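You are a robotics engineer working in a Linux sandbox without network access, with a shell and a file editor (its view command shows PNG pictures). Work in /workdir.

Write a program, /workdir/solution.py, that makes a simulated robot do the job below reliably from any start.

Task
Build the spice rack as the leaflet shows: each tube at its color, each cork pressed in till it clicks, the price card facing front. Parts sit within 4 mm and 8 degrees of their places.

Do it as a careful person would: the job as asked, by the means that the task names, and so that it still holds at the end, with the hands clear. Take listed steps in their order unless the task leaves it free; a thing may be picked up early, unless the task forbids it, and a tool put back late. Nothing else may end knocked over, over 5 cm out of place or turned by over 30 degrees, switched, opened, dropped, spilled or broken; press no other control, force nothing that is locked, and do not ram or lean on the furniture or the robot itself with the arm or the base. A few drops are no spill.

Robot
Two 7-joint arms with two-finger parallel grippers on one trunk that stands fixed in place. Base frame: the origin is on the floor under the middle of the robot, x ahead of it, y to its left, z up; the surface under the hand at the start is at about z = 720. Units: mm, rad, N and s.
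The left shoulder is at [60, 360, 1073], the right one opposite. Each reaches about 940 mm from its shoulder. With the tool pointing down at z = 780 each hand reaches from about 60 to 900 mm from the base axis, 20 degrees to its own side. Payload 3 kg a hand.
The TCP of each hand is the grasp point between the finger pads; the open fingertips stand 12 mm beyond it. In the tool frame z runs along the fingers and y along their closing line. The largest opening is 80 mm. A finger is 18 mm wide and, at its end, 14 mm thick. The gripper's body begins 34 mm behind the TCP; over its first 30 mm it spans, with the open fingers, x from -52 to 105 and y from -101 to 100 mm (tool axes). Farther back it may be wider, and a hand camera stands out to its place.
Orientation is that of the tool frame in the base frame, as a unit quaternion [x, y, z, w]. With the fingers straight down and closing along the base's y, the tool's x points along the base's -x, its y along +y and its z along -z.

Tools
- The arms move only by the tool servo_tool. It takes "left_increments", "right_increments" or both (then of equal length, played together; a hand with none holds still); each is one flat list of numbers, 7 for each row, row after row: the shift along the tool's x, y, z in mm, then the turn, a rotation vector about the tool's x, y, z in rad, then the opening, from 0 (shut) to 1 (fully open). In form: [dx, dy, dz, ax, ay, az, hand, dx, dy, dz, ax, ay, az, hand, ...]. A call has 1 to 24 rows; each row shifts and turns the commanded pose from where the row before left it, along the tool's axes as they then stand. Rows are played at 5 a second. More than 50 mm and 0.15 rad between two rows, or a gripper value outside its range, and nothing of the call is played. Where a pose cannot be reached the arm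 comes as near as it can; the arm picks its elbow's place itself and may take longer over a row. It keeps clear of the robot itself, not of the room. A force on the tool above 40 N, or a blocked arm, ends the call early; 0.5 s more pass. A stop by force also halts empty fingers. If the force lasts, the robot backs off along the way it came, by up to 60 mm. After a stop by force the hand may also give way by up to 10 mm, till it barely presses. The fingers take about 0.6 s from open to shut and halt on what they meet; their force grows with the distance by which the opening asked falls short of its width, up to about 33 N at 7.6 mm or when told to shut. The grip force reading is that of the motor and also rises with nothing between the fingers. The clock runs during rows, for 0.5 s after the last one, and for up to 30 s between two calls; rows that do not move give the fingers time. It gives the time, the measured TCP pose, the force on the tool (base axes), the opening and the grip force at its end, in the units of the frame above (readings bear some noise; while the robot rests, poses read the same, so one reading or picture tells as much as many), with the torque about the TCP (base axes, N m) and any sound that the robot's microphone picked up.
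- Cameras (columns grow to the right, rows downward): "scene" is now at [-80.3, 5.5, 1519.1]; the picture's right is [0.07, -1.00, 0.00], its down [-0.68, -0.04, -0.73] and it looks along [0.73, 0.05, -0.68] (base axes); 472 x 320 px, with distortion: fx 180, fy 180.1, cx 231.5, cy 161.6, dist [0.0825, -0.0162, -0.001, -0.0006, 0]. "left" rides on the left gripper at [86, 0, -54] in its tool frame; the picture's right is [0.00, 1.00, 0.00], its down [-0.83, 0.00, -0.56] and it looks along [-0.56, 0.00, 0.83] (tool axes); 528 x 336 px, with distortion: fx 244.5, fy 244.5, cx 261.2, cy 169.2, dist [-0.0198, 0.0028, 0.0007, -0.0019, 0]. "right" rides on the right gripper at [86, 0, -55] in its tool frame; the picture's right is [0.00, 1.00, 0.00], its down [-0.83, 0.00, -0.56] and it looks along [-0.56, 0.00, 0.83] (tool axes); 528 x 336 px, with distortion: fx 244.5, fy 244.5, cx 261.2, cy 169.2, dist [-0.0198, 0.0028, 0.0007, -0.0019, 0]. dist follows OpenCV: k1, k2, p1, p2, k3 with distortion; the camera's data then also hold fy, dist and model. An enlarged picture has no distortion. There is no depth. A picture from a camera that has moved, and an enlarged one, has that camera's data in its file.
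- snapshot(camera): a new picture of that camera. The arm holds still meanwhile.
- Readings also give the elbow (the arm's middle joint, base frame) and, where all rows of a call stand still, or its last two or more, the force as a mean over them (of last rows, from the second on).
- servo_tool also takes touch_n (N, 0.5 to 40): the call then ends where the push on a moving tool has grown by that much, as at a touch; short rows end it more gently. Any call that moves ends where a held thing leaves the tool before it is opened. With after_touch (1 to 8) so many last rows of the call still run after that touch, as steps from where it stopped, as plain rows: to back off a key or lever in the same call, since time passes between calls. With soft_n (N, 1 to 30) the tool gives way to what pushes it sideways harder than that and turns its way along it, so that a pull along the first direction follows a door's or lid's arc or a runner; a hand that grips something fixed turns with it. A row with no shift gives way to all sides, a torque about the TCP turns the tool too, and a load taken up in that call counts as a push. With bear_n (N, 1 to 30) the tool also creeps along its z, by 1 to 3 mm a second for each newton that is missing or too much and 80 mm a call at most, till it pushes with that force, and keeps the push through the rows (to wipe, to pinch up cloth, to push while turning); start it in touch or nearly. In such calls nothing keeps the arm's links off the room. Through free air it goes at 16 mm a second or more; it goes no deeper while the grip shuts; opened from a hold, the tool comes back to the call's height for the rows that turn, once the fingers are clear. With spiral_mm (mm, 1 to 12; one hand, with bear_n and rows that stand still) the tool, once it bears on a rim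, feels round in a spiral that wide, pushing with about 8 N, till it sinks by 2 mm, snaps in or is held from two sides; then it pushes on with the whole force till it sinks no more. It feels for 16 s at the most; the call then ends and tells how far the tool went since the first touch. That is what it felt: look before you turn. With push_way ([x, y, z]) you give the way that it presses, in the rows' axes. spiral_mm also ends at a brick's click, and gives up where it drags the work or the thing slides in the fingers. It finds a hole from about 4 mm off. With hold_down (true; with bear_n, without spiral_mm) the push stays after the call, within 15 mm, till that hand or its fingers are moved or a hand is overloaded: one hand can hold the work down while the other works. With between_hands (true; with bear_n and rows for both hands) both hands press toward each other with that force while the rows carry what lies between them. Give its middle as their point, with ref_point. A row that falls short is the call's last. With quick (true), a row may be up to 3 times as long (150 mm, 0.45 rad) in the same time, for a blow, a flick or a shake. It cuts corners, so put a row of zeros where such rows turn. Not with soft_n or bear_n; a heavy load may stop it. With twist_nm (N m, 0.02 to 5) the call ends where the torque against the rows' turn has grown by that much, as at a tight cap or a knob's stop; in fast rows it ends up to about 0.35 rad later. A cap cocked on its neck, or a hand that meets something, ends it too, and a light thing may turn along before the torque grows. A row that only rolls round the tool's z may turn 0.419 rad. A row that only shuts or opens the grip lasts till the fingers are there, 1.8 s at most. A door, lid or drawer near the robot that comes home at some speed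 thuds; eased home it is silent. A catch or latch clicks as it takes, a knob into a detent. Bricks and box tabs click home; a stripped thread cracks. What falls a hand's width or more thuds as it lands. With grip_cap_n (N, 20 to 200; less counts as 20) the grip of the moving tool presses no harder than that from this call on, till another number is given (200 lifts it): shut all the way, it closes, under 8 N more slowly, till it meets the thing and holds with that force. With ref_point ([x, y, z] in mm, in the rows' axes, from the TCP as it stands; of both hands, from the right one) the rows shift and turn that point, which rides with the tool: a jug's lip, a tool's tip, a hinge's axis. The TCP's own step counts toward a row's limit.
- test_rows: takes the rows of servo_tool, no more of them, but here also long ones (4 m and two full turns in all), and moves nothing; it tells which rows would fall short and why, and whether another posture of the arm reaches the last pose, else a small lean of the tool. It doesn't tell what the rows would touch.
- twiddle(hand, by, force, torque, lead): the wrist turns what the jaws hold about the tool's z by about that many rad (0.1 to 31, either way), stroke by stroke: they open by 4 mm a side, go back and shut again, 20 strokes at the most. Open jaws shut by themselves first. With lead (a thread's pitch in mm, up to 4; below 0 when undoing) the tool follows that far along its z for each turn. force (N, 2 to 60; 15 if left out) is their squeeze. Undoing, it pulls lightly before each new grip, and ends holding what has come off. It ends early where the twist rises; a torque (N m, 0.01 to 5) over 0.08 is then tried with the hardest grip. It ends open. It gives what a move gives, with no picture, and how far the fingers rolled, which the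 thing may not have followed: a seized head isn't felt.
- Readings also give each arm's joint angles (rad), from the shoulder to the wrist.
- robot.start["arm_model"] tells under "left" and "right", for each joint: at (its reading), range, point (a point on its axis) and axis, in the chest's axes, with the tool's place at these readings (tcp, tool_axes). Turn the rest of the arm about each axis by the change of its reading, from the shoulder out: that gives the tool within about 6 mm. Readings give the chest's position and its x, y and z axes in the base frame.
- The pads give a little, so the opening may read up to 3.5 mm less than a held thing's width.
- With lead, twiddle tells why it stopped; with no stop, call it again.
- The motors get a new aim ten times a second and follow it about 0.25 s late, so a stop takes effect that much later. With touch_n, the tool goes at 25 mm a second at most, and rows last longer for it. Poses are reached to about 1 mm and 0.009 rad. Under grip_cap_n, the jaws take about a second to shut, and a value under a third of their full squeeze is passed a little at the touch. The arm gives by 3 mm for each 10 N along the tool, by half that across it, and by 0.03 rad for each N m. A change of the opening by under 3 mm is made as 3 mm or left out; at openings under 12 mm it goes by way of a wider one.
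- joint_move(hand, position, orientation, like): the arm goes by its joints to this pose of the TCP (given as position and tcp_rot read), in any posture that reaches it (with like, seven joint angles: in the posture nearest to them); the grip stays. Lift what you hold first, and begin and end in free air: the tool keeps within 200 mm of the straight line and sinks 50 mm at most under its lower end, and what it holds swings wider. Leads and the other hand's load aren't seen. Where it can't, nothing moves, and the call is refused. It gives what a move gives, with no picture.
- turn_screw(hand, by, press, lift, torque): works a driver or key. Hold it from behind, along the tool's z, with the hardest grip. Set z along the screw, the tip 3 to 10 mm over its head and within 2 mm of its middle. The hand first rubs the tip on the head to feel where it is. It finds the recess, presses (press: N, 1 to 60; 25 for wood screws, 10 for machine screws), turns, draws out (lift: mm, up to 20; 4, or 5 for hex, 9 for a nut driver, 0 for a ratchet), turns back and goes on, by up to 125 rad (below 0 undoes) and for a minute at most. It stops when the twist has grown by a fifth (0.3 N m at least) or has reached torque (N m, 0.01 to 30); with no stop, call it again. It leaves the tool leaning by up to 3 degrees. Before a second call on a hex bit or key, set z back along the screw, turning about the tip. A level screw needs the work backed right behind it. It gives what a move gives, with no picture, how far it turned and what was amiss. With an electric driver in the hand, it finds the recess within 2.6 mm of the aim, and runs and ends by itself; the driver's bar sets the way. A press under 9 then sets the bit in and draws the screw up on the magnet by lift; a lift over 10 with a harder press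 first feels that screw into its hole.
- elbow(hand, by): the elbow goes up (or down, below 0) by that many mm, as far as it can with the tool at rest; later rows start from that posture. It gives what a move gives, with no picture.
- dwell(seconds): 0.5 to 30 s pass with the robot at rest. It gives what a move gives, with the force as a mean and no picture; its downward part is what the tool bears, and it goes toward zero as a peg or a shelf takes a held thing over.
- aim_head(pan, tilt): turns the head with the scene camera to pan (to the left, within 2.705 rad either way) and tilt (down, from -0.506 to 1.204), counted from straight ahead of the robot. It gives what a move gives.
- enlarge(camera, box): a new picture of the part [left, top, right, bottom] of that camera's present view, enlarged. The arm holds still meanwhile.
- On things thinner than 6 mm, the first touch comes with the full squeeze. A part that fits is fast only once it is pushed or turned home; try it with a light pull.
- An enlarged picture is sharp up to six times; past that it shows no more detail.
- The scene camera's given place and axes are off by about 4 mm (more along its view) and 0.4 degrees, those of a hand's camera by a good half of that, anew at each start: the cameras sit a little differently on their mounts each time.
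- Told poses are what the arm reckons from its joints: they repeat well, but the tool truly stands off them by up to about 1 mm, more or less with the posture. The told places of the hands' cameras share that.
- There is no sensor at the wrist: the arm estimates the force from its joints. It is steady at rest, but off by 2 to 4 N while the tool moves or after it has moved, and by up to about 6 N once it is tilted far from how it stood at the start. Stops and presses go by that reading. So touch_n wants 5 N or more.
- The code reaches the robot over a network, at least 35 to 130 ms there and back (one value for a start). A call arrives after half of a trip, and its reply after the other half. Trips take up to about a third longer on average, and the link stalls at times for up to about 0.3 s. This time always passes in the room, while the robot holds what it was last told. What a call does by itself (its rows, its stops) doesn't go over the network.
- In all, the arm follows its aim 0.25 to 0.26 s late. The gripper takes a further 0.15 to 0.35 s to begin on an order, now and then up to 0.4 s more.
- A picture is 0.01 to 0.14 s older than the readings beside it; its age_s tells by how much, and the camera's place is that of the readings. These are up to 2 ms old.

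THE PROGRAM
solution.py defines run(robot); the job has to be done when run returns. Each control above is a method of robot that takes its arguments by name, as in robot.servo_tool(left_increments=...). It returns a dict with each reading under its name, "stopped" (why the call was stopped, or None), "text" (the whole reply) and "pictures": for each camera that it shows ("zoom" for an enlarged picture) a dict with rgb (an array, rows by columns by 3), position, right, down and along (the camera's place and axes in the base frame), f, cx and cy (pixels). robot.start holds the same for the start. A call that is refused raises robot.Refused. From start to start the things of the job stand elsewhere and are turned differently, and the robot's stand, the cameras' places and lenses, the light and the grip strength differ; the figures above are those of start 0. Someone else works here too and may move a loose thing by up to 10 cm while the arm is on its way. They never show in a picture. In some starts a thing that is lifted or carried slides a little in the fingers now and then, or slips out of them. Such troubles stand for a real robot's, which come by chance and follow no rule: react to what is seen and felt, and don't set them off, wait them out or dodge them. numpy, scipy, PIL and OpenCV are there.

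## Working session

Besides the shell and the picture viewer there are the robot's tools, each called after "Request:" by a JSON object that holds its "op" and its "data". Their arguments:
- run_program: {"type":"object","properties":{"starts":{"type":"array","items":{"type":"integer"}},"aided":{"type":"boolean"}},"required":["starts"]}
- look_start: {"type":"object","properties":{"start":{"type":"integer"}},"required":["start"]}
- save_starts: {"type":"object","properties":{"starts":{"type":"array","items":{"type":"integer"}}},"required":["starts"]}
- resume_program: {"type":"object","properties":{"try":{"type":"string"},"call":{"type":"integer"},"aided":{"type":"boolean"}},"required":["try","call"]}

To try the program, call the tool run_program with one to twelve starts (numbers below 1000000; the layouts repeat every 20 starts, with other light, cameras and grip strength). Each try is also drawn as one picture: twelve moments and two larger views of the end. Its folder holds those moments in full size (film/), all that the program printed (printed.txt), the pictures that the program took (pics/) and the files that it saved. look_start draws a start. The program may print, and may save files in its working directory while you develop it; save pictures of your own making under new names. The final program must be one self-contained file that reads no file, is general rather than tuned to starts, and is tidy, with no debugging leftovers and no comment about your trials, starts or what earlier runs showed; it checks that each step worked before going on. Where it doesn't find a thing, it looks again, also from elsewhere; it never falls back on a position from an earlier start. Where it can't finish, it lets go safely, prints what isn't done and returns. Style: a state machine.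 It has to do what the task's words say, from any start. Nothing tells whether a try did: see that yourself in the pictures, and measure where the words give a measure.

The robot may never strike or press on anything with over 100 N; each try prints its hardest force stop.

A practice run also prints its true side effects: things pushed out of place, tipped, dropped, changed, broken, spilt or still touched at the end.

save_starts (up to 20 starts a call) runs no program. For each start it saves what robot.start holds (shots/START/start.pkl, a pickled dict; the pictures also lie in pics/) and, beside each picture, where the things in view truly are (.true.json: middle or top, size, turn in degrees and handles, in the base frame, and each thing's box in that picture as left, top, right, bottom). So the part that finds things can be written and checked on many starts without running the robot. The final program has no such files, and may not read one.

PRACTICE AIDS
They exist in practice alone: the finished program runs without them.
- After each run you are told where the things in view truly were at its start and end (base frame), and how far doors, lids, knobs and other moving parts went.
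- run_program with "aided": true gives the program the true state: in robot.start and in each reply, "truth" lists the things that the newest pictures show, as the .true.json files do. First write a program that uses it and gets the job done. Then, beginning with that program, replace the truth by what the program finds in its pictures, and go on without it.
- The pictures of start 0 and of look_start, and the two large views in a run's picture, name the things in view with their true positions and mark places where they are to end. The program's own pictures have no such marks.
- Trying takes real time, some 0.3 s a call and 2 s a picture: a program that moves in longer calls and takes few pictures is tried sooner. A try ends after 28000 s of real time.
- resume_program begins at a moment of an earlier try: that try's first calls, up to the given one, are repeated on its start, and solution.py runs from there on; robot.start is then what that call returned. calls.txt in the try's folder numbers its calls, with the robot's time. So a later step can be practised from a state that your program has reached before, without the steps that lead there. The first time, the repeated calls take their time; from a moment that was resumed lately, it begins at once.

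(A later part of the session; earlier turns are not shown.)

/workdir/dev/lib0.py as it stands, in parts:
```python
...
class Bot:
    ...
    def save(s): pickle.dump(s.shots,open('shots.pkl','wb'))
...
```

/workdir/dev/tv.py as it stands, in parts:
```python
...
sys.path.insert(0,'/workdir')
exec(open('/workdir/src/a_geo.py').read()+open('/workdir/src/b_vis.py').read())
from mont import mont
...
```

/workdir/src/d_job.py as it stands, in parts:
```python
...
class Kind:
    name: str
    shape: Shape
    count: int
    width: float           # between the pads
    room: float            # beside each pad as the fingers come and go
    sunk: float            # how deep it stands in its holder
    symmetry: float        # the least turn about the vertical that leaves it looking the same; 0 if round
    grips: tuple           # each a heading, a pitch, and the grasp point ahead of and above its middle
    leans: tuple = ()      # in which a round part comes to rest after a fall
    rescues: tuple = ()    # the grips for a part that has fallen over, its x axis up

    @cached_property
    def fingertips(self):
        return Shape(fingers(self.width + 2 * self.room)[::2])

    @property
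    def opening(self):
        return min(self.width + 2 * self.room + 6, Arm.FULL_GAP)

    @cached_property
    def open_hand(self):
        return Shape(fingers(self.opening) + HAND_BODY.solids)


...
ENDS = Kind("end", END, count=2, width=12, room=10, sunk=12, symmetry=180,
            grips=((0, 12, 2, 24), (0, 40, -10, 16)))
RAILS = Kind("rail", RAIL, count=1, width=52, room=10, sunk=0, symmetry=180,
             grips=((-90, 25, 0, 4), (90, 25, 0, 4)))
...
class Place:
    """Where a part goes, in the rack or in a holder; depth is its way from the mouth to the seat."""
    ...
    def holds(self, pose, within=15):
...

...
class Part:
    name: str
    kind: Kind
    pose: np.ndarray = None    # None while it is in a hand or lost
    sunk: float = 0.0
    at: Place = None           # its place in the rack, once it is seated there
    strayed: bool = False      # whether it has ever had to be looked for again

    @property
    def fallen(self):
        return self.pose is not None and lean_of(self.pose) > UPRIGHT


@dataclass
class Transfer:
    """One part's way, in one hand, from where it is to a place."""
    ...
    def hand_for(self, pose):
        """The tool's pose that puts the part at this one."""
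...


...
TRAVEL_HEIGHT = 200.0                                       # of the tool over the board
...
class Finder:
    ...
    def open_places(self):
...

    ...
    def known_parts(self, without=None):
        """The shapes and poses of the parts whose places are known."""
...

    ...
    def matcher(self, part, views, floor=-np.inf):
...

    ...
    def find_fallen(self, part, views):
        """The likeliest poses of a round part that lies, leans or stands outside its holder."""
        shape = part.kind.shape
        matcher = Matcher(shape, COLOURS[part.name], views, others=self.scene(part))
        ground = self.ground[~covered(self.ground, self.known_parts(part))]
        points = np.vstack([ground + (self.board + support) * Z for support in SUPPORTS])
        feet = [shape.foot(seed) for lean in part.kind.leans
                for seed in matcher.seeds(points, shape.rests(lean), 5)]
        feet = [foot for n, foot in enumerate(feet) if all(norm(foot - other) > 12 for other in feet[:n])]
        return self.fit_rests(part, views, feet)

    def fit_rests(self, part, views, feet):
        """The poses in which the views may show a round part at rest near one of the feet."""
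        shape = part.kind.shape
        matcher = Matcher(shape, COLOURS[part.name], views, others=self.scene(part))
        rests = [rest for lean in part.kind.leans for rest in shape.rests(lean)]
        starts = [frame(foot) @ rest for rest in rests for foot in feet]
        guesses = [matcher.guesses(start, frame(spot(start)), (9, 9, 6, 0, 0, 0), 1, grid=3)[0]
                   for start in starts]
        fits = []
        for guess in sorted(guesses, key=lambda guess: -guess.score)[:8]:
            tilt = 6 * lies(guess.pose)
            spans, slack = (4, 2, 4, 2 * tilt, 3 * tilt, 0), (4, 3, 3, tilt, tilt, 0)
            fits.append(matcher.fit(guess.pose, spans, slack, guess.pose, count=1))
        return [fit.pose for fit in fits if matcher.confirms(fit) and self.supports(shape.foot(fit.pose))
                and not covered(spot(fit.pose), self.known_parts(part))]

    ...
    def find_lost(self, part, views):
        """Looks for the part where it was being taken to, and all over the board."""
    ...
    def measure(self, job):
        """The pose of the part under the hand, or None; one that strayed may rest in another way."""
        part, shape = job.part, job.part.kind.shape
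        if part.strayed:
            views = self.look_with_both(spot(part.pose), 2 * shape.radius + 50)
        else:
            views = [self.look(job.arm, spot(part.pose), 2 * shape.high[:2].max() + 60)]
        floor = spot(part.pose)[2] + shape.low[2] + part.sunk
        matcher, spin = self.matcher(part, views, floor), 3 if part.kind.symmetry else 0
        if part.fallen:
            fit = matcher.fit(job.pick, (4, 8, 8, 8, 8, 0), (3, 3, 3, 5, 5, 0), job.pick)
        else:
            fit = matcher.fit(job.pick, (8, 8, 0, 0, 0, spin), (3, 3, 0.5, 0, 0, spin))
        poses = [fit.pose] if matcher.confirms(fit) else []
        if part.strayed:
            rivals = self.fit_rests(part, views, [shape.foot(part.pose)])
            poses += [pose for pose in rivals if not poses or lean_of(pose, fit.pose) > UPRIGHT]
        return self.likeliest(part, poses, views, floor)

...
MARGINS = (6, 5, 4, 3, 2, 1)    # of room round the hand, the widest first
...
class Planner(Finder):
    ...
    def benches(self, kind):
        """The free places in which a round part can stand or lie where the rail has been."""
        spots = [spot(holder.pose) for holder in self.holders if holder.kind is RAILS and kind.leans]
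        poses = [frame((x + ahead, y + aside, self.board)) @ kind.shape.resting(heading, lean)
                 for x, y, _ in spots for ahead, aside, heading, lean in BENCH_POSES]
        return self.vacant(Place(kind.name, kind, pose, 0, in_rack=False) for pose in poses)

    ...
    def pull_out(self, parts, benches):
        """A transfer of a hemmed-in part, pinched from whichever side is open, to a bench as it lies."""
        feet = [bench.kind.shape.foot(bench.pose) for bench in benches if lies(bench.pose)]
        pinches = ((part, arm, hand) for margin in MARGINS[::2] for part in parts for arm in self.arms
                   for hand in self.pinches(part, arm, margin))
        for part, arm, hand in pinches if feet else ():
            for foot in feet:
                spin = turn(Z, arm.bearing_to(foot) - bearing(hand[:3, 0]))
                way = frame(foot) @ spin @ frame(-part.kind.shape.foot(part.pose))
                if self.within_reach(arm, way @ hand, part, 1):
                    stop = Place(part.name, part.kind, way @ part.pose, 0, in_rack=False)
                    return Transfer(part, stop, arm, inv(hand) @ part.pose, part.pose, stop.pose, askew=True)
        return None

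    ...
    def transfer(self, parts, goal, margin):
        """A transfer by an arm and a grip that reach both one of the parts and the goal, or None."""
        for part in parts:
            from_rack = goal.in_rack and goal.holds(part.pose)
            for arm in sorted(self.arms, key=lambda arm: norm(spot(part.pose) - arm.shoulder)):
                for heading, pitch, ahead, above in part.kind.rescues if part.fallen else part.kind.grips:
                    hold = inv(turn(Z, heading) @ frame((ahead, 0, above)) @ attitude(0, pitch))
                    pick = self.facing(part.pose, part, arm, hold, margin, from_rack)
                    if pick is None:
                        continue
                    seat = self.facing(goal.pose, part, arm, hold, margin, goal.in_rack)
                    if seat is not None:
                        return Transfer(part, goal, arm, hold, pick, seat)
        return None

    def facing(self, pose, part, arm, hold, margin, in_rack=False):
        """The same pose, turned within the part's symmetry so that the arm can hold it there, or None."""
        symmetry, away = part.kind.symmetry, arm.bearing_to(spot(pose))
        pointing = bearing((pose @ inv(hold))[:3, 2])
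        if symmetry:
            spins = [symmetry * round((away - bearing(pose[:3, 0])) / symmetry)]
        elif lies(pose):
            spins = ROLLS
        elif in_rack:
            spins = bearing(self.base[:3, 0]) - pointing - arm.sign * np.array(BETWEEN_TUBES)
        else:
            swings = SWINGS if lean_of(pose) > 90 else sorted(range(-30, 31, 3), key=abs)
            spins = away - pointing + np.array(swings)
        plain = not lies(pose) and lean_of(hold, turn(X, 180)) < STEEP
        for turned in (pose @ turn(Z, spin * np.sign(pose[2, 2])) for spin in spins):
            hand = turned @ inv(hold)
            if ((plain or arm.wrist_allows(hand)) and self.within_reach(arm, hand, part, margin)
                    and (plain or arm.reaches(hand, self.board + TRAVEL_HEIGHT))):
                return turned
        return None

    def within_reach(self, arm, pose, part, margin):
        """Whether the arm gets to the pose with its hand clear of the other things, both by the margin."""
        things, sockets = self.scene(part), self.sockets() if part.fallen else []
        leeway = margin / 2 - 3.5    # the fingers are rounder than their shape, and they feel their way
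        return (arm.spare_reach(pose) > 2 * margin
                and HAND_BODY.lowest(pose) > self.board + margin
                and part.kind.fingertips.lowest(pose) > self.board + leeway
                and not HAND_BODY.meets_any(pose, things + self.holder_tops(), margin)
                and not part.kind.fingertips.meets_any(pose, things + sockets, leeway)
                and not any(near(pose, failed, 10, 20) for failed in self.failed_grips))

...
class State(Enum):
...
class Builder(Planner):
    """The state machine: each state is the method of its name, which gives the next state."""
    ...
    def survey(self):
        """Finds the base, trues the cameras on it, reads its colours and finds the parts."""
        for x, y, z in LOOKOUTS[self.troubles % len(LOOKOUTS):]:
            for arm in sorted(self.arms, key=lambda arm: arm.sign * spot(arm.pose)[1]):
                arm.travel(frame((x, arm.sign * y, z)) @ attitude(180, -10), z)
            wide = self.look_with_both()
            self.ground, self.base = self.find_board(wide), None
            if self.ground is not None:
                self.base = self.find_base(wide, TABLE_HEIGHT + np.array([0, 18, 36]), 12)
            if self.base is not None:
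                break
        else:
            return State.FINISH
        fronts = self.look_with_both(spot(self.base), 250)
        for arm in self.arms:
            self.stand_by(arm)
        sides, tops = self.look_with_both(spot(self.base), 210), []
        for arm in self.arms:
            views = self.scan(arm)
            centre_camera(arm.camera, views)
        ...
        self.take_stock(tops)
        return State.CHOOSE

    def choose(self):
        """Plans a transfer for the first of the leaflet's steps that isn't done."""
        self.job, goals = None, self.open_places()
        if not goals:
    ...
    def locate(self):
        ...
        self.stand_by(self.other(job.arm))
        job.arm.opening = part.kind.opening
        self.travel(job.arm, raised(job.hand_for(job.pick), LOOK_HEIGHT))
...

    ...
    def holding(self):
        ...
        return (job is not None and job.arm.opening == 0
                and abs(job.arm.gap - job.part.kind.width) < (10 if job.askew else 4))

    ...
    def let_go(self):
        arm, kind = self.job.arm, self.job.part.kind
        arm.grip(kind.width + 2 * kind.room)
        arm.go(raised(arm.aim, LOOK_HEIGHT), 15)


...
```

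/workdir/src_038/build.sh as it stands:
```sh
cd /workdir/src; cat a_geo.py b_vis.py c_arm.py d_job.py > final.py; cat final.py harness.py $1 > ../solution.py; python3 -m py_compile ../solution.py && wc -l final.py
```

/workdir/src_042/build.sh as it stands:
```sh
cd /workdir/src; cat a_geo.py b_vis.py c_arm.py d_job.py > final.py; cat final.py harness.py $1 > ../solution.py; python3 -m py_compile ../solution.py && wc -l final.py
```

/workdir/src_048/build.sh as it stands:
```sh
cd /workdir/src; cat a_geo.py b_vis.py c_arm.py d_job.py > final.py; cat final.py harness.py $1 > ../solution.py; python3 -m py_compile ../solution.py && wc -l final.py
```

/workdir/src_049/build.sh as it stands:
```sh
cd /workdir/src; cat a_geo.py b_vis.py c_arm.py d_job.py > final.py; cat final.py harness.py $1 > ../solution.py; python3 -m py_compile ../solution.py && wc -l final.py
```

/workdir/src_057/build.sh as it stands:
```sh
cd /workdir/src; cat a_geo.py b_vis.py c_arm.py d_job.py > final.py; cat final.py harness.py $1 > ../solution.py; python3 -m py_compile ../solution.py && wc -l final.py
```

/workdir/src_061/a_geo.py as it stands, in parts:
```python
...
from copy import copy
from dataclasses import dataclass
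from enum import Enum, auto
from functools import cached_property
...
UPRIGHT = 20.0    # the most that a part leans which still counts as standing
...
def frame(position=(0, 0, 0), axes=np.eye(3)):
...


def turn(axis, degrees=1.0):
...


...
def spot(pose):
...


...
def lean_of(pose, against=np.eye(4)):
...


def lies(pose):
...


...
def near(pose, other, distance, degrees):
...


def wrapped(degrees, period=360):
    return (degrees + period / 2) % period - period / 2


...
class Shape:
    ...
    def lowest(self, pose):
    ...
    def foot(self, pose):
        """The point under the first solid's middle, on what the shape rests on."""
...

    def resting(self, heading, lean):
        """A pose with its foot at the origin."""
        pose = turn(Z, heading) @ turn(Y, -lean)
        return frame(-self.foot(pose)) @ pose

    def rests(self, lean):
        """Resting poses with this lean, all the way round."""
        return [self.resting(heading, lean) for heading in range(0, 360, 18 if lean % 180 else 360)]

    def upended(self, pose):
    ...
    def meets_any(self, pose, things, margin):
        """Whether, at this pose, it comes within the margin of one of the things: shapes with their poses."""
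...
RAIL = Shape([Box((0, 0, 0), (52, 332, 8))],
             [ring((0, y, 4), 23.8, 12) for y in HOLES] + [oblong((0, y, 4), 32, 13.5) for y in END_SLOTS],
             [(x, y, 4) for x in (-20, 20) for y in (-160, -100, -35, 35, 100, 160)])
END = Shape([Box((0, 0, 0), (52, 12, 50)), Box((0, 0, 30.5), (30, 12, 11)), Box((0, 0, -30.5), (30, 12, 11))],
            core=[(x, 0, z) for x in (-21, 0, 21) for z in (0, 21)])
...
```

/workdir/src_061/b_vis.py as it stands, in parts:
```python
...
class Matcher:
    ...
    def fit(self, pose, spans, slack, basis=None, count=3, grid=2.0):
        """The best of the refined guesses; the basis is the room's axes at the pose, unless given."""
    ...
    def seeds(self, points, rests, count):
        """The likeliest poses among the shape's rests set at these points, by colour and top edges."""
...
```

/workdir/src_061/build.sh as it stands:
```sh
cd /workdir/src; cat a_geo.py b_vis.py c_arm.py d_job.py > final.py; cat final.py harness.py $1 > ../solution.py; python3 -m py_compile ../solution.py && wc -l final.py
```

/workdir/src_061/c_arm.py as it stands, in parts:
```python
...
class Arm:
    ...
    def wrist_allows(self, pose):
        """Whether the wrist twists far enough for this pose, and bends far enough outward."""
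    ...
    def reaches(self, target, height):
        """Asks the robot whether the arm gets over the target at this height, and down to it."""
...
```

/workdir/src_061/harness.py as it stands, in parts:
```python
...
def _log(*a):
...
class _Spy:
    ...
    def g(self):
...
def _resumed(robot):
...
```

```bash
cd /workdir && cat > /tmp/mm.py <<'E'
import sys,glob,os,re
from PIL import Image, ImageDraw
d=sys.argv[1]; a,b=int(sys.argv[2]),int(sys.argv[3])
fs=sorted(glob.glob(f'runs/{d}/pics/*_zoom.png'),key=lambda f:int(os.path.basename(f).split('_')[0]))
fs=fs[a:b]
W,H=400,255; n=4
im=Image.new('RGB',(W*n,H*((len(fs)+n-1)//n)))
for i,f in enumerate(fs):
    t=Image.open(f).convert('RGB').resize((W,H)); ImageDraw.Draw(t).text((3,3),f'{a+i} '+os.path.basename(f),fill=(255,255,0)); im.paste(t,(W*(i%n),H*(i//n)))
im.save(sys.argv[4])
E
python3 /tmp/mm.py 061_start134 22 50 /tmp/a.png; python3 /tmp/mm.py 061_start131 22 34 /tmp/b.png; cat src/harness.py | head -80
```

```text
# ======== practice harness (not part of the final program)
import pickle as _pk, time as _tm, traceback as _tb
np.set_printoptions(precision=1, suppress=True, linewidth=220)
_LOG = open("log.txt", "w"); _PICS = []; _G = {}
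def _log(*a):
    print(*a, file=_LOG, flush=True)
def _truth(reply):
    t = reply.get("truth")
    if t is not None: _G["truth"] = t if not isinstance(t, dict) else t["things"]
def _near(name, p):
    name = {"end": "rack end"}.get(name, name)
    c = [t for t in _G.get("truth", []) if name in t["name"]]
    if not c: return None
    t = min(c, key=lambda t: norm(np.array(t["centre"]) - p))
    return t
def _tr(name, p):
    t = _near(name, p)
    return "" if t is None else f"true {t['centre']} yaw {t['yaw']} tilt {t['tilt']} err {p - np.array(t['centre'])}"
class _Spy:
    def __init__(s, r): s.r = r; s.start = r.start; s.Refused = r.Refused; s.n = 0
    def __getattr__(s, name):
        def call(**k):
            rep = getattr(s.r, name)(**k); s.n += 1; _truth(rep)
            if name == "joint_move": _log(f"    #{s.n} UNWIND {k['hand']} {rep[k['hand'] + '_joint angles']} {rep['stopped']}")
            if name == "servo_tool":
                side = "left" if "left_increments" in k else "right"
                _G.setdefault("J", []).append((s.n, side, rep[side + "_joint angles"], rep[side + "_position"], rep[side + "_elbow"]))
                extra = [l[:200] for l in rep["text"].split("\n") if not l.startswith(("left", "right", "stops so far", "chest", "head", "clock", "truth"))]
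                opts = {a: b for a, b in k.items() if "increments" not in a and a != "push_way"}
                if extra or opts:
                    _log(f"    #{s.n} t{rep['clock']:.0f} {side[0]} {opts} {rep[side + '_position']} F{rep[side + '_ft_force']} gap {rep[side + '_finger_gap']} {extra}")
            return rep
        return call
_look = Builder.look
def _look2(self, arm, *a, **k):
    pic = {}
    orig = self.link.picture
    def grab(*b):
        p = orig(*b); pic.update(p); return p
    self.link.picture = grab
    v = _look(self, arm, *a, **k); self.link.picture = orig
    v.index = len(_PICS)
    pic["jpg"] = cv2.imencode(".png", np.asarray(pic.pop("rgb"))[..., ::-1])[1]
    pic.update(side=arm.side, trim=arm.trim, hands=[(e.gap, e.pose) for e in self.arms], truth=_G.get("truth"), state=_G.get("state"))
    _PICS.append(pic)
    return v
Builder.look = _look2
_FITS = []
_fit = Matcher.fit
def _fit2(self, pose, spans, slack, basis=None, **k):
    t = _tm.time(); f = _fit(self, pose, spans, slack, basis, **k)
    shape = [n for n in ("BASE", "RAIL", "END", "TUBE", "CORK", "CARD", "FINGERTIPS") if globals()[n] is self.shape][0]
    names = {id(globals()[n]): n for n in ("BASE", "RAIL", "END", "TUBE", "CORK", "CARD")}
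    job = _G["b"].job
    name = job.part.name if job else "none"
    _FITS.append(dict(state=_G.get("state"), shape=shape, name=name, colour=self.colour, views=[v.index for v in self.views], floor=self.floor, others=[(names[id(s)], p) for s, p in self.others],
                      pose=pose, spans=spans, slack=slack, basis=basis, k=k, out=f.pose, score=f.score, truth=_near(name, spot(f.pose))))
    d = inv(pose if basis is None else basis) @ f.pose @ inv(pose) @ (pose if basis is None else basis)
    _log(f"  fit{len(_FITS) - 1} {shape} v{[v.index for v in self.views]} s={f.score:.2f}/{self.share(f.pose):.2f} at {spot(f.pose)} d {spot(d)} {rotation_vector(d)} {_tr(name, spot(f.pose))} {_tm.time() - t:.1f}s")
    return f
Matcher.fit = _fit2
def _wrap(name):
    f = getattr(Builder, name)
    def g(self):
        _G["state"] = name; _G["b"] = self
        j = self.job
        if name in ("locate",): _log(f"== {j.part.name} {j.arm.side} -> {spot(j.seat)} from {spot(j.pick)} grip {angle_between(-Z, j.hold[:3, 2]):.0f} call {self.link.robot.n} t{self.link.readings['clock']:.0f}")
        try: r = f(self)
        except Trouble as e:
            _log("  TROUBLE", name, e, "call", self.link.robot.n); raise
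        if name == "survey":
            _log("base", None if self.base is None else (spot(self.base), np.round(rotation_vector(self.base), 2).tolist()), [np.round(spot(a.camera.mount), 1).tolist() for a in self.arms])
            for p in self.parts: _log("  part", p.name, *(["MISSING"] if p.pose is None else [spot(p.pose), rotation_vector(p.pose)]))
            _log("  places", [(p.name, round(spot(p.pose)[1])) for p in self.places])
        if name in ("insert", "press"): _log(f"  {name} -> {r.name} short {self.short_of_seat():.1f} clicked {j.arm.clicked} {_tr(j.part.name, spot(j.arm.pose @ j.hold))}")
        if name == "align": _log(f"  hold {spot(j.hold)} pitch {angle_between(-Z, j.hold[:3, 2]):.1f} -> {r.name}")
        if name == "tamp": _log(f"  tamp clicked {j.arm.clicked}")
        if name == "verify": _log(f"  verify {'OK' if j.part.at or (not j.goal.in_rack and j.goal.seats(j.part.pose)) else 'BAD'}")
```

View /tmp/a.png

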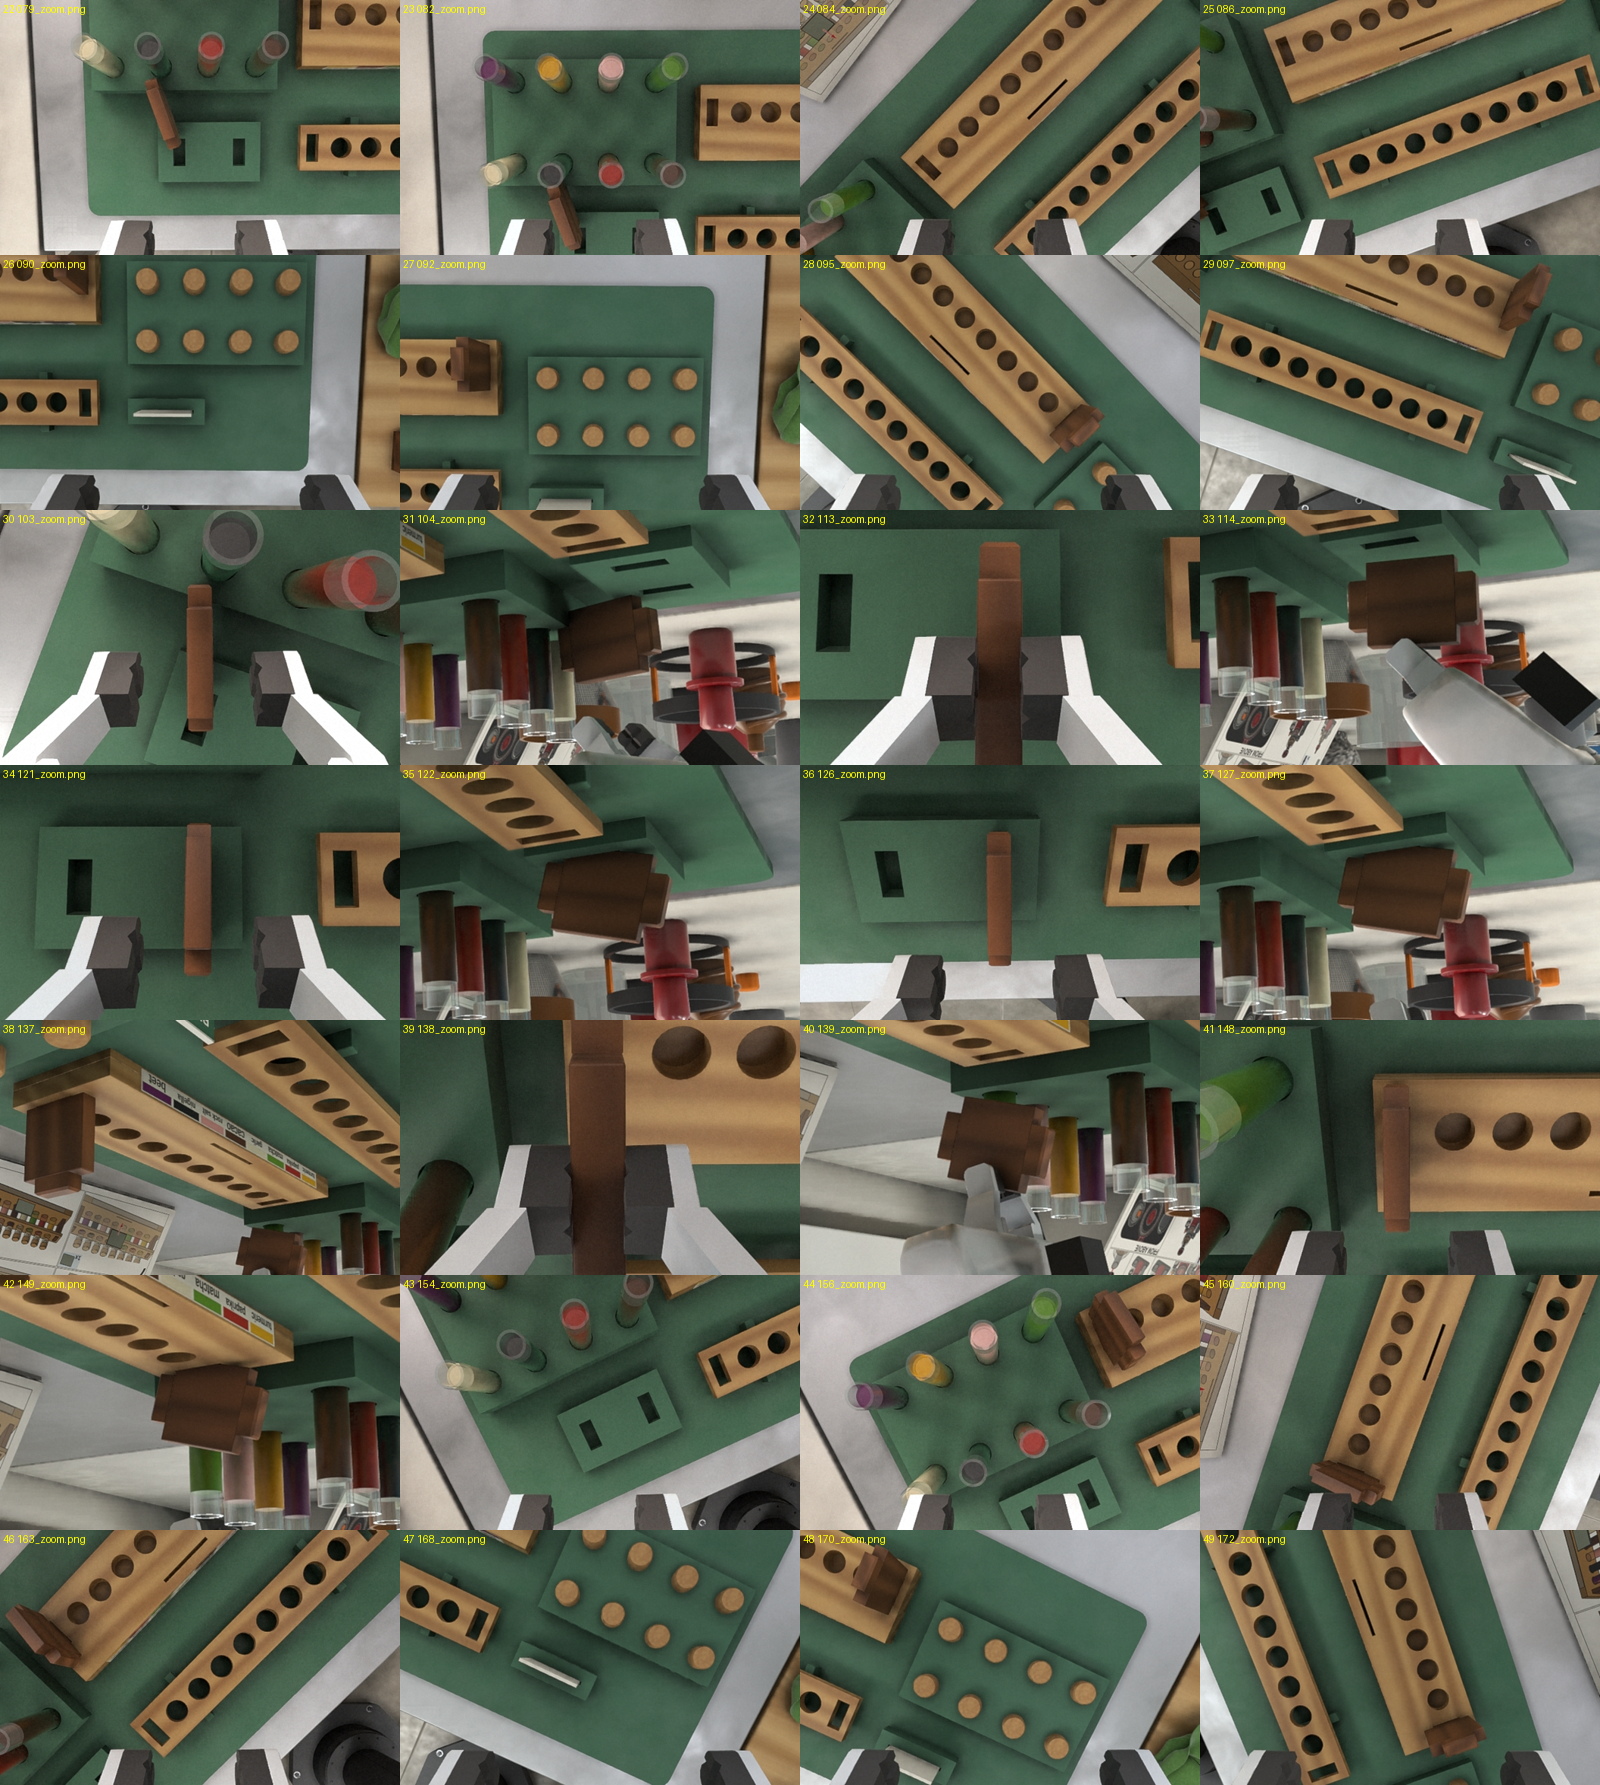

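View /tmp/b.png

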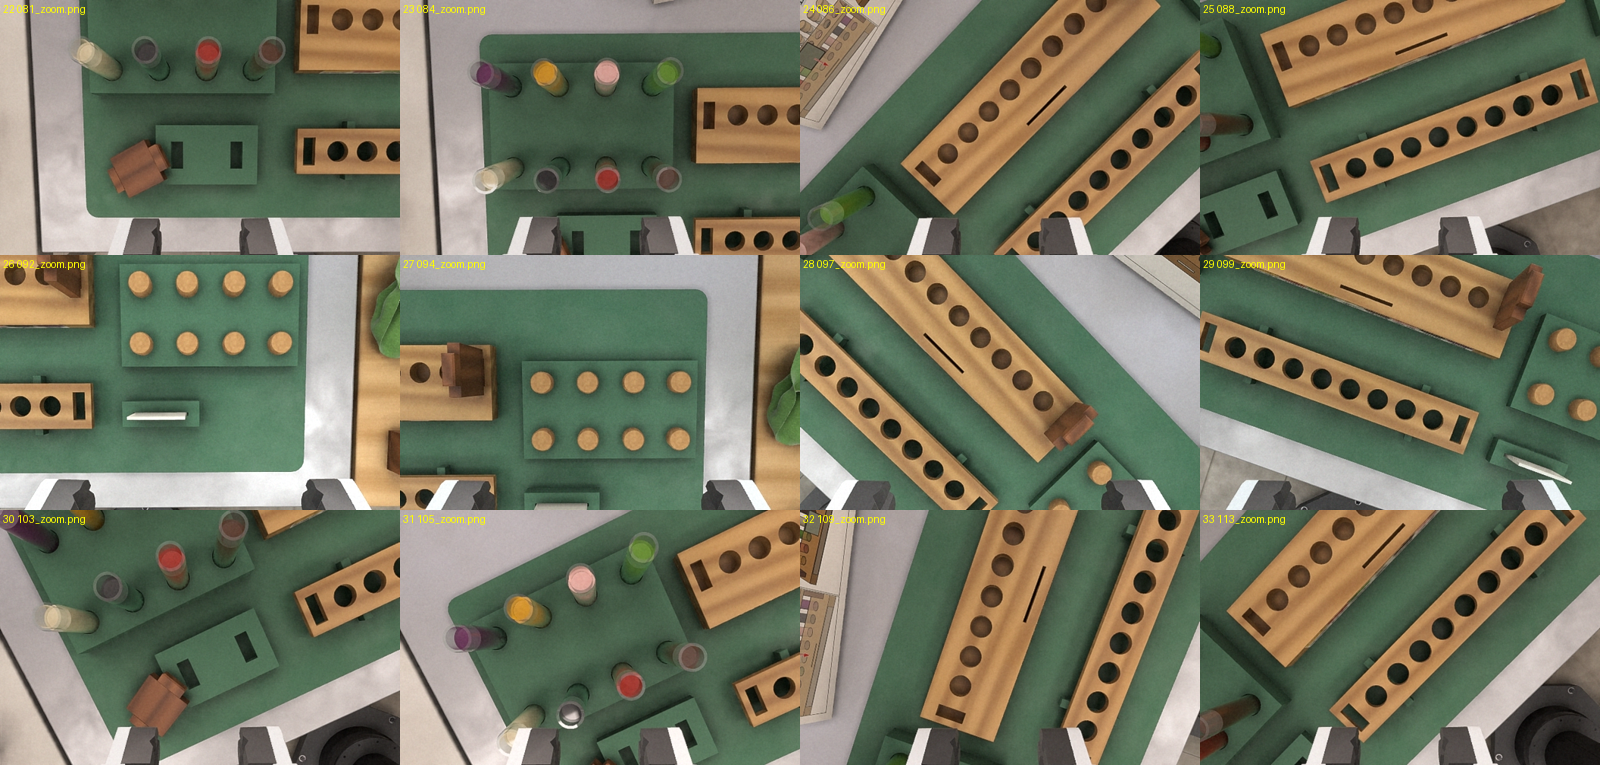

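```bash
cd /workdir && cat > /tmp/patch.py <<'E'
import glob
files={f:open(f).read() for f in ['src/a_geo.py','src/b_vis.py','src/c_arm.py','src/d_job.py']}
def rep(a,b):
    hit=[f for f in files if a in files[f]]
    assert len(hit)==1 and files[hit[0]].count(a)==1,(a,hit)
    files[hit[0]]=files[hit[0]].replace(a,b)
rep("from dataclasses import dataclass\n","from dataclasses import dataclass, replace\n")
rep('''def wrapped(degrees''','''def twins(pose):
    """The poses in which a part with three mirror planes looks the same."""
    return [pose] + [pose @ turn(axis, 180) for axis in (X, Y, Z)]


def wrapped(degrees''')
rep('''    def resting(self, heading, lean):
        """A pose with its foot at the origin."""
        pose = turn(Z, heading) @ turn(Y, -lean)
        return frame(-self.foot(pose)) @ pose

    def rests(self, lean):
        """Resting poses with this lean, all the way round."""
        return [self.resting(heading, lean) for heading in range(0, 360, 18 if lean % 180 else 360)]
''','''    def resting(self, heading, lean, roll=0):
        """A pose with its foot at the origin."""
        pose = turn(Z, heading) @ turn(Y, -lean) @ turn(Z, roll)
        return frame(-self.foot(pose)) @ pose
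''')
rep('''    leans: tuple = ()      # in which a round part comes to rest after a fall
    rescues: tuple = ()    # the grips for a part that has fallen over, its x axis up

''','''    leans: tuple = ()      # in which it comes to rest after a fall
    rescues: tuple = ()    # the grips for a part that has fallen over, its x axis up

    @cached_property
    def rests(self):
        """For each way to come to rest, the poses all the way round; a plate lies on an edge or a face."""
        if self.symmetry:
            return [[self.shape.resting(heading, lean, roll) for heading in range(0, self.symmetry, 18)]
                    for lean in self.leans for roll in ((0, 90) if lean else (0,))]
        return [[self.shape.resting(heading, lean) for heading in range(0, 360, 18 if lean % 180 else 360)]
                for lean in self.leans]

    def rests_alike(self, pose, other):
        if self.symmetry:
            return any(near(twin, other, np.inf, UPRIGHT) for twin in twins(pose))
        return lean_of(pose, other) <= UPRIGHT

''')
rep('''            grips=((0, 12, 2, 24), (0, 40, -10, 16)))
''','''            grips=((0, 12, 2, 24), (0, 40, -10, 16)),
            leans=(0, 90), rescues=((0, 50, -14, 18), (0, 62, -14, 18), (0, -40, 14, 18), (0, -28, 14, 18)))
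FLAT_ENDS = replace(ENDS, width=52, room=7,
                    rescues=(*((side, pitch, 9.5, 18) for pitch in (-42, -32) for side in (90, -90)),
                             (90, -70, 7.5, 0), (90, -90, 6.5, 0), (90, -110, 7.5, 0), (90, -70, 7.5, 12)))
''')
rep('''    strayed: bool = False      # whether it has ever had to be looked for again

''','''    strayed: bool = False      # whether it has ever had to be looked for again
    flat: bool = False         # whether it is an end that lay on a face when its grip was chosen

    @property
    def handled(self):
        """The kind whose width and grips apply to it."""
        return FLAT_ENDS if self.flat else self.kind

''')
rep('"""The likeliest poses of a round part that lies,','"""The likeliest poses of a part that lies,')
rep('''        feet = [shape.foot(seed) for lean in part.kind.leans
                for seed in matcher.seeds(points, shape.rests(lean), 5)]
''','''        feet = [shape.foot(seed) for rests in part.kind.rests for seed in matcher.seeds(points, rests, 5)]
''')
rep('may show a round part at rest','may show a part at rest')
rep('''        rests = [rest for lean in part.kind.leans for rest in shape.rests(lean)]
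        starts = [frame(foot) @ rest for rest in rests for foot in feet]
''','''        starts = [frame(foot) @ rest for rests in part.kind.rests for rest in rests for foot in feet]
''')
rep('''            fits.append(matcher.fit(guess.pose, spans, slack, guess.pose, count=1))
''','''            if part.kind.symmetry:
                spans, slack = (6, 6, 6, 3 * tilt, 3 * tilt, max(3 * tilt, 12)), (4, 4, 4, tilt, tilt, 6)
            grid = 3 if part.kind.symmetry else 2
            fits.append(matcher.fit(guess.pose, spans, slack, guess.pose, count=1, grid=grid))
''')
rep('''            fit = matcher.fit(job.pick, (4, 8, 8, 8, 8, 0), (3, 3, 3, 5, 5, 0), job.pick)
''','''            fit = matcher.fit(job.pick, (4, 8, 8, 8, 8, 3 * spin), (3, 3, 3, 5, 5, 2 * spin), job.pick)
''')
rep("if not poses or lean_of(pose, fit.pose) > UPRIGHT]","if not (poses and part.kind.rests_alike(pose, fit.pose))]")
rep('''        """The free places in which a round part can stand or lie where the rail has been."""
''','''        """The free places to put a part down: for an end on the rail, for others where the rail has been."""
        if kind is ENDS:
            rails = [pose for shape, pose in self.known_parts() if shape is RAIL]
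            poses = [rail @ frame((0, aside, RAIL.high[2])) @ END.resting(90, 90, 90)
                     for rail in rails for aside in (90, 0, -90)]
            return [Place(kind.name, kind, pose, 0, in_rack=False) for pose in poses
                    if not END.meets_any(pose, self.known_parts(), -1)]
''')
rep('''        pinches = ((part, arm, hand) for margin in MARGINS[::2] for part in parts for arm in self.arms
''','''        parts = [part for part in parts if not part.kind.symmetry]
        pinches = ((part, arm, hand) for margin in MARGINS[::2] for part in parts for arm in self.arms
''')
rep('"""A transfer of a hemmed-in part, pinched from whichever side is open, to a bench as it lies."""','"""A transfer of a hemmed-in round part, pinched from any open side, to a bench as it lies."""')
rep('''            from_rack = goal.in_rack and goal.holds(part.pose)
''','''            from_rack = goal.in_rack and goal.holds(part.pose)
            part.flat = part.kind is ENDS and abs(part.pose[2, 1]) > 0.7
''')
rep("in part.kind.rescues if part.fallen else part.kind.grips:","in part.handled.rescues if part.fallen else part.kind.grips:")
rep('''        if symmetry:
            spins = [symmetry * round(''','''        if symmetry and part.fallen:
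            choices = [twin for twin in twins(pose) if lies(twin) or twin[2, 2] > 0]
            return next((twin for twin in choices if self.manages(arm, twin @ inv(hold), part, margin)), None)
        if symmetry:
            spins = [symmetry * round(''')
rep('''            if ((plain or arm.wrist_allows(hand)) and self.within_reach(arm, hand, part, margin)
                    and (plain or arm.reaches(hand, self.board + TRAVEL_HEIGHT))):
                return turned
        return None
''','''            if (self.within_reach if plain else self.manages)(arm, hand, part, margin):
                return turned
        return None

    def manages(self, arm, pose, part, margin):
        """Whether an awkward pose is within reach, and within the limits of the arm's joints as well."""
        return (arm.wrist_allows(pose) and self.within_reach(arm, pose, part, margin)
                and arm.reaches(pose, self.board + TRAVEL_HEIGHT))
''')
rep("and part.kind.fingertips.lowest(pose)","and part.handled.fingertips.lowest(pose)")
rep("and not part.kind.fingertips.meets_any","and not part.handled.fingertips.meets_any")
rep("job.arm.opening = part.kind.opening","job.arm.opening = part.handled.opening")
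rep("abs(job.arm.gap - job.part.kind.width)","abs(job.arm.gap - job.part.handled.width)")
rep("arm, kind = self.job.arm, self.job.part.kind\n        arm.grip","arm, kind = self.job.arm, self.job.part.handled\n        arm.grip")
rep('''            return State.CHOOSE
        span = min(2 * part.kind.shape.radius + 40, 230)
''','''            return State.CHOOSE
        if part.flat and part.fallen:    # it cannot roll away, and is measured before it is taken again
            return State.CHOOSE
        span = min(2 * part.kind.shape.radius + 40, 230)
''')
for f,t in files.items(): open(f,'w').write(t)
E
python3 /tmp/patch.py && sed -n 80,140p src/harness.py && cat > src/x_ends.py <<'E'

_ch = Builder.choose
def _ch2(self):
    if not any(g.kind is ENDS for g in self.open_places()) or self.troubles > 3 or self.searches > 2:
        _log("STOP", [g.name for g in self.open_places()][:3]); return None
    for p in self.parts[:2]:
        _log("  end", None if p.pose is None else (spot(p.pose), p.pose[:3, :3].round(2).tolist()))
    return _ch(self)
Builder.choose = _ch2
E
sh src/build.sh x_ends.py
```

```text
        if name == "verify": _log(f"  verify {'OK' if j.part.at or (not j.goal.in_rack and j.goal.seats(j.part.pose)) else 'BAD'}")
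        if name == "search":
            for p in self.parts:
                if p.pose is None or not (p.at or any(h.seats(p.pose) for h in self.holders)): _log("  STRAY", p.name, *(["MISSING"] if p.pose is None else [spot(p.pose), f"lean {lean_of(p.pose):.0f} head {bearing(p.pose[:3, 2]):.0f}", _tr(p.name, spot(p.pose))]))
        if name in ("search", "recover", "inspect", "put_back"): _log(f"  {name} -> {r and r.name} call {self.link.robot.n}")
        return r
    setattr(Builder, name, g)
for _s in State: _wrap(_s.name.lower())
_shift = Builder.find_rack
def _shift2(self, views):
    old = self.base; _shift(self, views)
    _log(f"  RACK moved {norm(spot(old) - spot(self.base)):.1f} to {spot(self.base)} {_tr('base', spot(self.base))}")
Builder.find_rack = _shift2
def run(robot):
    b = Builder(_Spy(robot))
    try: b.run()
    except Exception: print(_tb.format_exc()[-120:]); _log(_tb.format_exc())
    import resource; _log("memory", resource.getrusage(resource.RUSAGE_SELF).ru_maxrss // 1024)
    _log("end", b.link.readings["clock"], "calls", b.link.robot.n)
    _pk.dump(dict(pics=_PICS, fits=_FITS, joints=_G.get('J'), cams={a.side: (a.camera.mount, a.camera.board) for a in b.arms}, base=b.base), open("data.pkl", "wb"))
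def _resumed(robot):
    s = _Spy(robot); saved = _pk.load(open("/workdir/shots/1000/start.pkl", "rb"))
    s.start = {**saved, **robot.start, "pictures": {h: robot.snapshot(camera=h)["pictures"][h] for h in ("left", "right")}}
    b = Builder(s)
    for a in b.arms: a.first_joints = saved[a.side + "_joint angles"]
    return b
1739 final.py
```

```bash
cd /workdir && python3 - <<'E'
f='src/d_job.py'; t=open(f).read()
a=t.index("            rails = [pose for shape, pose in self.known_parts() if shape is RAIL]")
b=t.index("        spots = [spot(holder.pose) for holder in self.holders if holder.kind is RAILS")
t=t[:a]+'''            rails = [pose for shape, pose in self.known_parts() if shape is RAIL]
            others = [(shape, pose) for shape, pose in self.known_parts() if shape is not RAIL]
            poses = [rail @ frame((0, aside, RAIL.high[2])) @ END.resting(90, 90, 90)
                     for rail in rails for aside in (90, 0, -90)]
            return [Place(kind.name, kind, pose, 0, in_rack=False) for pose in poses
                    if not END.meets_any(pose, others, 2)]
'''+t[b:]
open(f,'w').write(t)
E
sh src/build.sh x_ends.py
```

```text
1740 final.py
```

Request:
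{"op": "run_program", "data": {"starts": [131], "aided": true}}

```text
start 131: the program ran to its end; ended at 126 s after 72 calls; force stops 0; side effects: none; picture: runs/062_start131/film.png
truly, at the start (base frame, mm): dark rack end middle [672.0, 305.0, 767.0], turned -90.0 degrees; dark rack end middle [672.0, 375.0, 767.0], turned -90.0 degrees; holed rack rail middle [677.0, 70.0, 745.0], turned -90.0 degrees; yellow turmeric tube middle [857.0, 393.0, 779.0], turned -90.0 degrees; red paprika tube middle [767.0, 341.0, 779.0], turned -90.0 degrees; green matcha tube middle [857.0, 289.0, 779.0], turned -90.0 degrees; cream garlic tube middle [767.0, 445.0, 779.0], turned -90.0 degrees; brown cacao tube middle [767.0, 289.0, 779.0], turned -90.0 degrees; pink rock salt tube middle [857.0, 341.0, 779.0], turned -90.0 degrees; black nigella tube middle [767.0, 393.0, 779.0], turned -90.0 degrees; purple beet tube middle [857.0, 445.0, 779.0], turned -90.0 degrees; spice price card middle [667.0, -175.0, 754.0], turned -90.0 degrees; cork stopper middle [747.0, -155.0, 744.0], turned 90.0 degrees; cork stopper middle [747.0, -207.0, 744.0], turned 90.0 degrees; cork stopper middle [747.0, -259.0, 744.0], turned 90.0 degrees; cork stopper middle [747.0, -311.0, 744.0], turned 90.0 degrees
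truly, at the end (base frame, mm): dark rack end middle [824.0, -82.0, 772.0], turned -90.0 degrees; dark rack end middle [824.0, 222.0, 772.0], turned -91.0 degrees; holed rack rail middle [677.0, 70.0, 745.0], turned -90.0 degrees; yellow turmeric tube middle [857.0, 393.0, 779.0], turned -90.0 degrees; red paprika tube middle [767.0, 341.0, 779.0], turned -90.0 degrees; green matcha tube middle [857.0, 289.0, 779.0], turned -90.0 degrees; cream garlic tube middle [767.0, 445.0, 779.0], turned -90.0 degrees; brown cacao tube middle [767.0, 289.0, 779.0], turned -90.0 degrees; pink rock salt tube middle [857.0, 341.0, 779.0], turned -90.0 degrees; black nigella tube middle [767.0, 393.0, 779.0], turned -90.0 degrees; purple beet tube middle [857.0, 445.0, 779.0], turned -90.0 degrees; spice price card middle [667.0, -175.0, 754.0], turned -90.0 degrees; cork stopper middle [747.0, -155.0, 744.0], turned 90.0 degrees; cork stopper middle [747.0, -207.0, 744.0], turned 90.0 degrees; cork stopper middle [747.0, -259.0, 744.0], turned 90.0 degrees; cork stopper middle [747.0, -311.0, 744.0], turned 90.0 degrees
not done: rail, yellow, red, green, cream, brown, pink, black, purple, cork, cork, cork, cork, cork, cork, cork, cork, card
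```

```bash
cd /workdir; d=$(ls -d runs/*_start131 | tail -1); echo $d; f=$(find $d -name log.txt); awk '/TROUBLE/{p=1} p' $f | cut -c1-230 | head -120
```

```text
runs/062_start131
```

```bash
cd /workdir && cat src/x_ends.py > src/x_ends2.py && cat >> src/x_ends2.py <<'E'

_ts = Builder.take_stock
def _ts2(self, views):
    first = not self.holders
    if first:
        self.parts[0].pose, self.parts[0].at = self.places[0].pose, self.places[0]
        self.places[1].attempts = 1
        for y in (305, 375):
            self.holders.append(Place("end", ENDS, frame((672, y, self.board + 37)), 12, in_rack=False))
    _ts(self, views)
    if first:
        p = self.parts[1]; p.strayed = True
        if p.pose is None:
            t = _tm.time(); self.find_lost(p, views); _log("find_lost", _tm.time() - t)
Builder.take_stock = _ts2
_pl = Builder.plan
def _pl2(self, goal):
    t = _tm.time(); j = _pl(self, goal); _log("  plan", j and (j.goal.in_rack, spot(j.goal.pose), j.hand_for(j.pick)[:3].round(2).tolist(), j.hand_for(j.seat)[:3].round(2).tolist()), _tm.time() - t); return j
Builder.plan = _pl2
def run(robot):
    b = _resumed(robot)
    try: b.run()
    except Exception: print(_tb.format_exc()[-600:]); _log(_tb.format_exc())
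    _pk.dump(dict(pics=_PICS, fits=_FITS, cams={a.side: (a.camera.mount, a.camera.board) for a in b.arms}, base=b.base, ground=b.ground,
                  parts=[(p.name, p.pose, p.at is not None) for p in b.parts], holders=[(h.name, h.pose, h.depth) for h in b.holders]), open("data.pkl", "wb"))
E
sed -i 's/self.troubles > 3 or self.searches > 2/self.troubles > 1 or self.searches > 0/' src/x_ends2.py; sh src/build.sh x_ends2.py
```

```text
1740 final.py
```

Request:
{"op": "resume_program", "data": {"try": "061_start131", "call": 62, "aided": true}}

```text
start 131: the program ran to its end; ended at 588 s after 328 calls; force stops 0; side effects: none; picture: runs/063_start131/film.png
truly, at the start (base frame, mm): dark rack end middle [672.0, 305.0, 767.0], turned -90.0 degrees; dark rack end middle [672.0, 375.0, 767.0], turned -90.0 degrees; holed rack rail middle [677.0, 70.0, 745.0], turned -90.0 degrees; yellow turmeric tube middle [857.0, 393.0, 779.0], turned -90.0 degrees; red paprika tube middle [767.0, 341.0, 779.0], turned -90.0 degrees; green matcha tube middle [857.0, 289.0, 779.0], turned -90.0 degrees; cream garlic tube middle [767.0, 445.0, 779.0], turned -90.0 degrees; brown cacao tube middle [767.0, 289.0, 779.0], turned -90.0 degrees; pink rock salt tube middle [857.0, 341.0, 779.0], turned -90.0 degrees; black nigella tube middle [767.0, 393.0, 779.0], turned -90.0 degrees; purple beet tube middle [857.0, 445.0, 779.0], turned -90.0 degrees; spice price card middle [667.0, -175.0, 754.0], turned -90.0 degrees; cork stopper middle [747.0, -155.0, 744.0], turned 90.0 degrees; cork stopper middle [747.0, -207.0, 744.0], turned 90.0 degrees; cork stopper middle [747.0, -259.0, 744.0], turned 90.0 degrees; cork stopper middle [747.0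, -311.0, 744.0], turned 90.0 degrees
truly, at the end (base frame, mm): dark rack end middle [824.0, -82.0, 772.0], turned -90.0 degrees; dark rack end middle [677.0, 160.0, 755.0], turned 46.0 degrees; holed rack rail middle [677.0, 73.0, 745.0], turned -90.0 degrees; yellow turmeric tube middle [857.0, 393.0, 779.0], turned -90.0 degrees; red paprika tube middle [767.0, 341.0, 779.0], turned -90.0 degrees; green matcha tube middle [857.0, 289.0, 779.0], turned -90.0 degrees; cream garlic tube middle [767.0, 445.0, 779.0], turned -90.0 degrees; brown cacao tube middle [767.0, 289.0, 779.0], turned -90.0 degrees; pink rock salt tube middle [857.0, 341.0, 779.0], turned -90.0 degrees; black nigella tube middle [767.0, 393.0, 779.0], turned -90.0 degrees; purple beet tube middle [857.0, 445.0, 779.0], turned -90.0 degrees; spice price card middle [666.0, -173.0, 754.0], turned -90.0 degrees; cork stopper middle [747.0, -155.0, 744.0], turned 90.0 degrees; cork stopper middle [747.0, -207.0, 744.0], turned 90.0 degrees; cork stopper middle [747.0, -259.0, 744.0], turned 90.0 degrees; cork stopper middle [747.0, -311.0, 744.0], turned 90.0 degrees
not done: end, rail, yellow, red, green, cream, brown, pink, black, purple, cork, cork, cork, cork, cork, cork, cork, cork, card
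```

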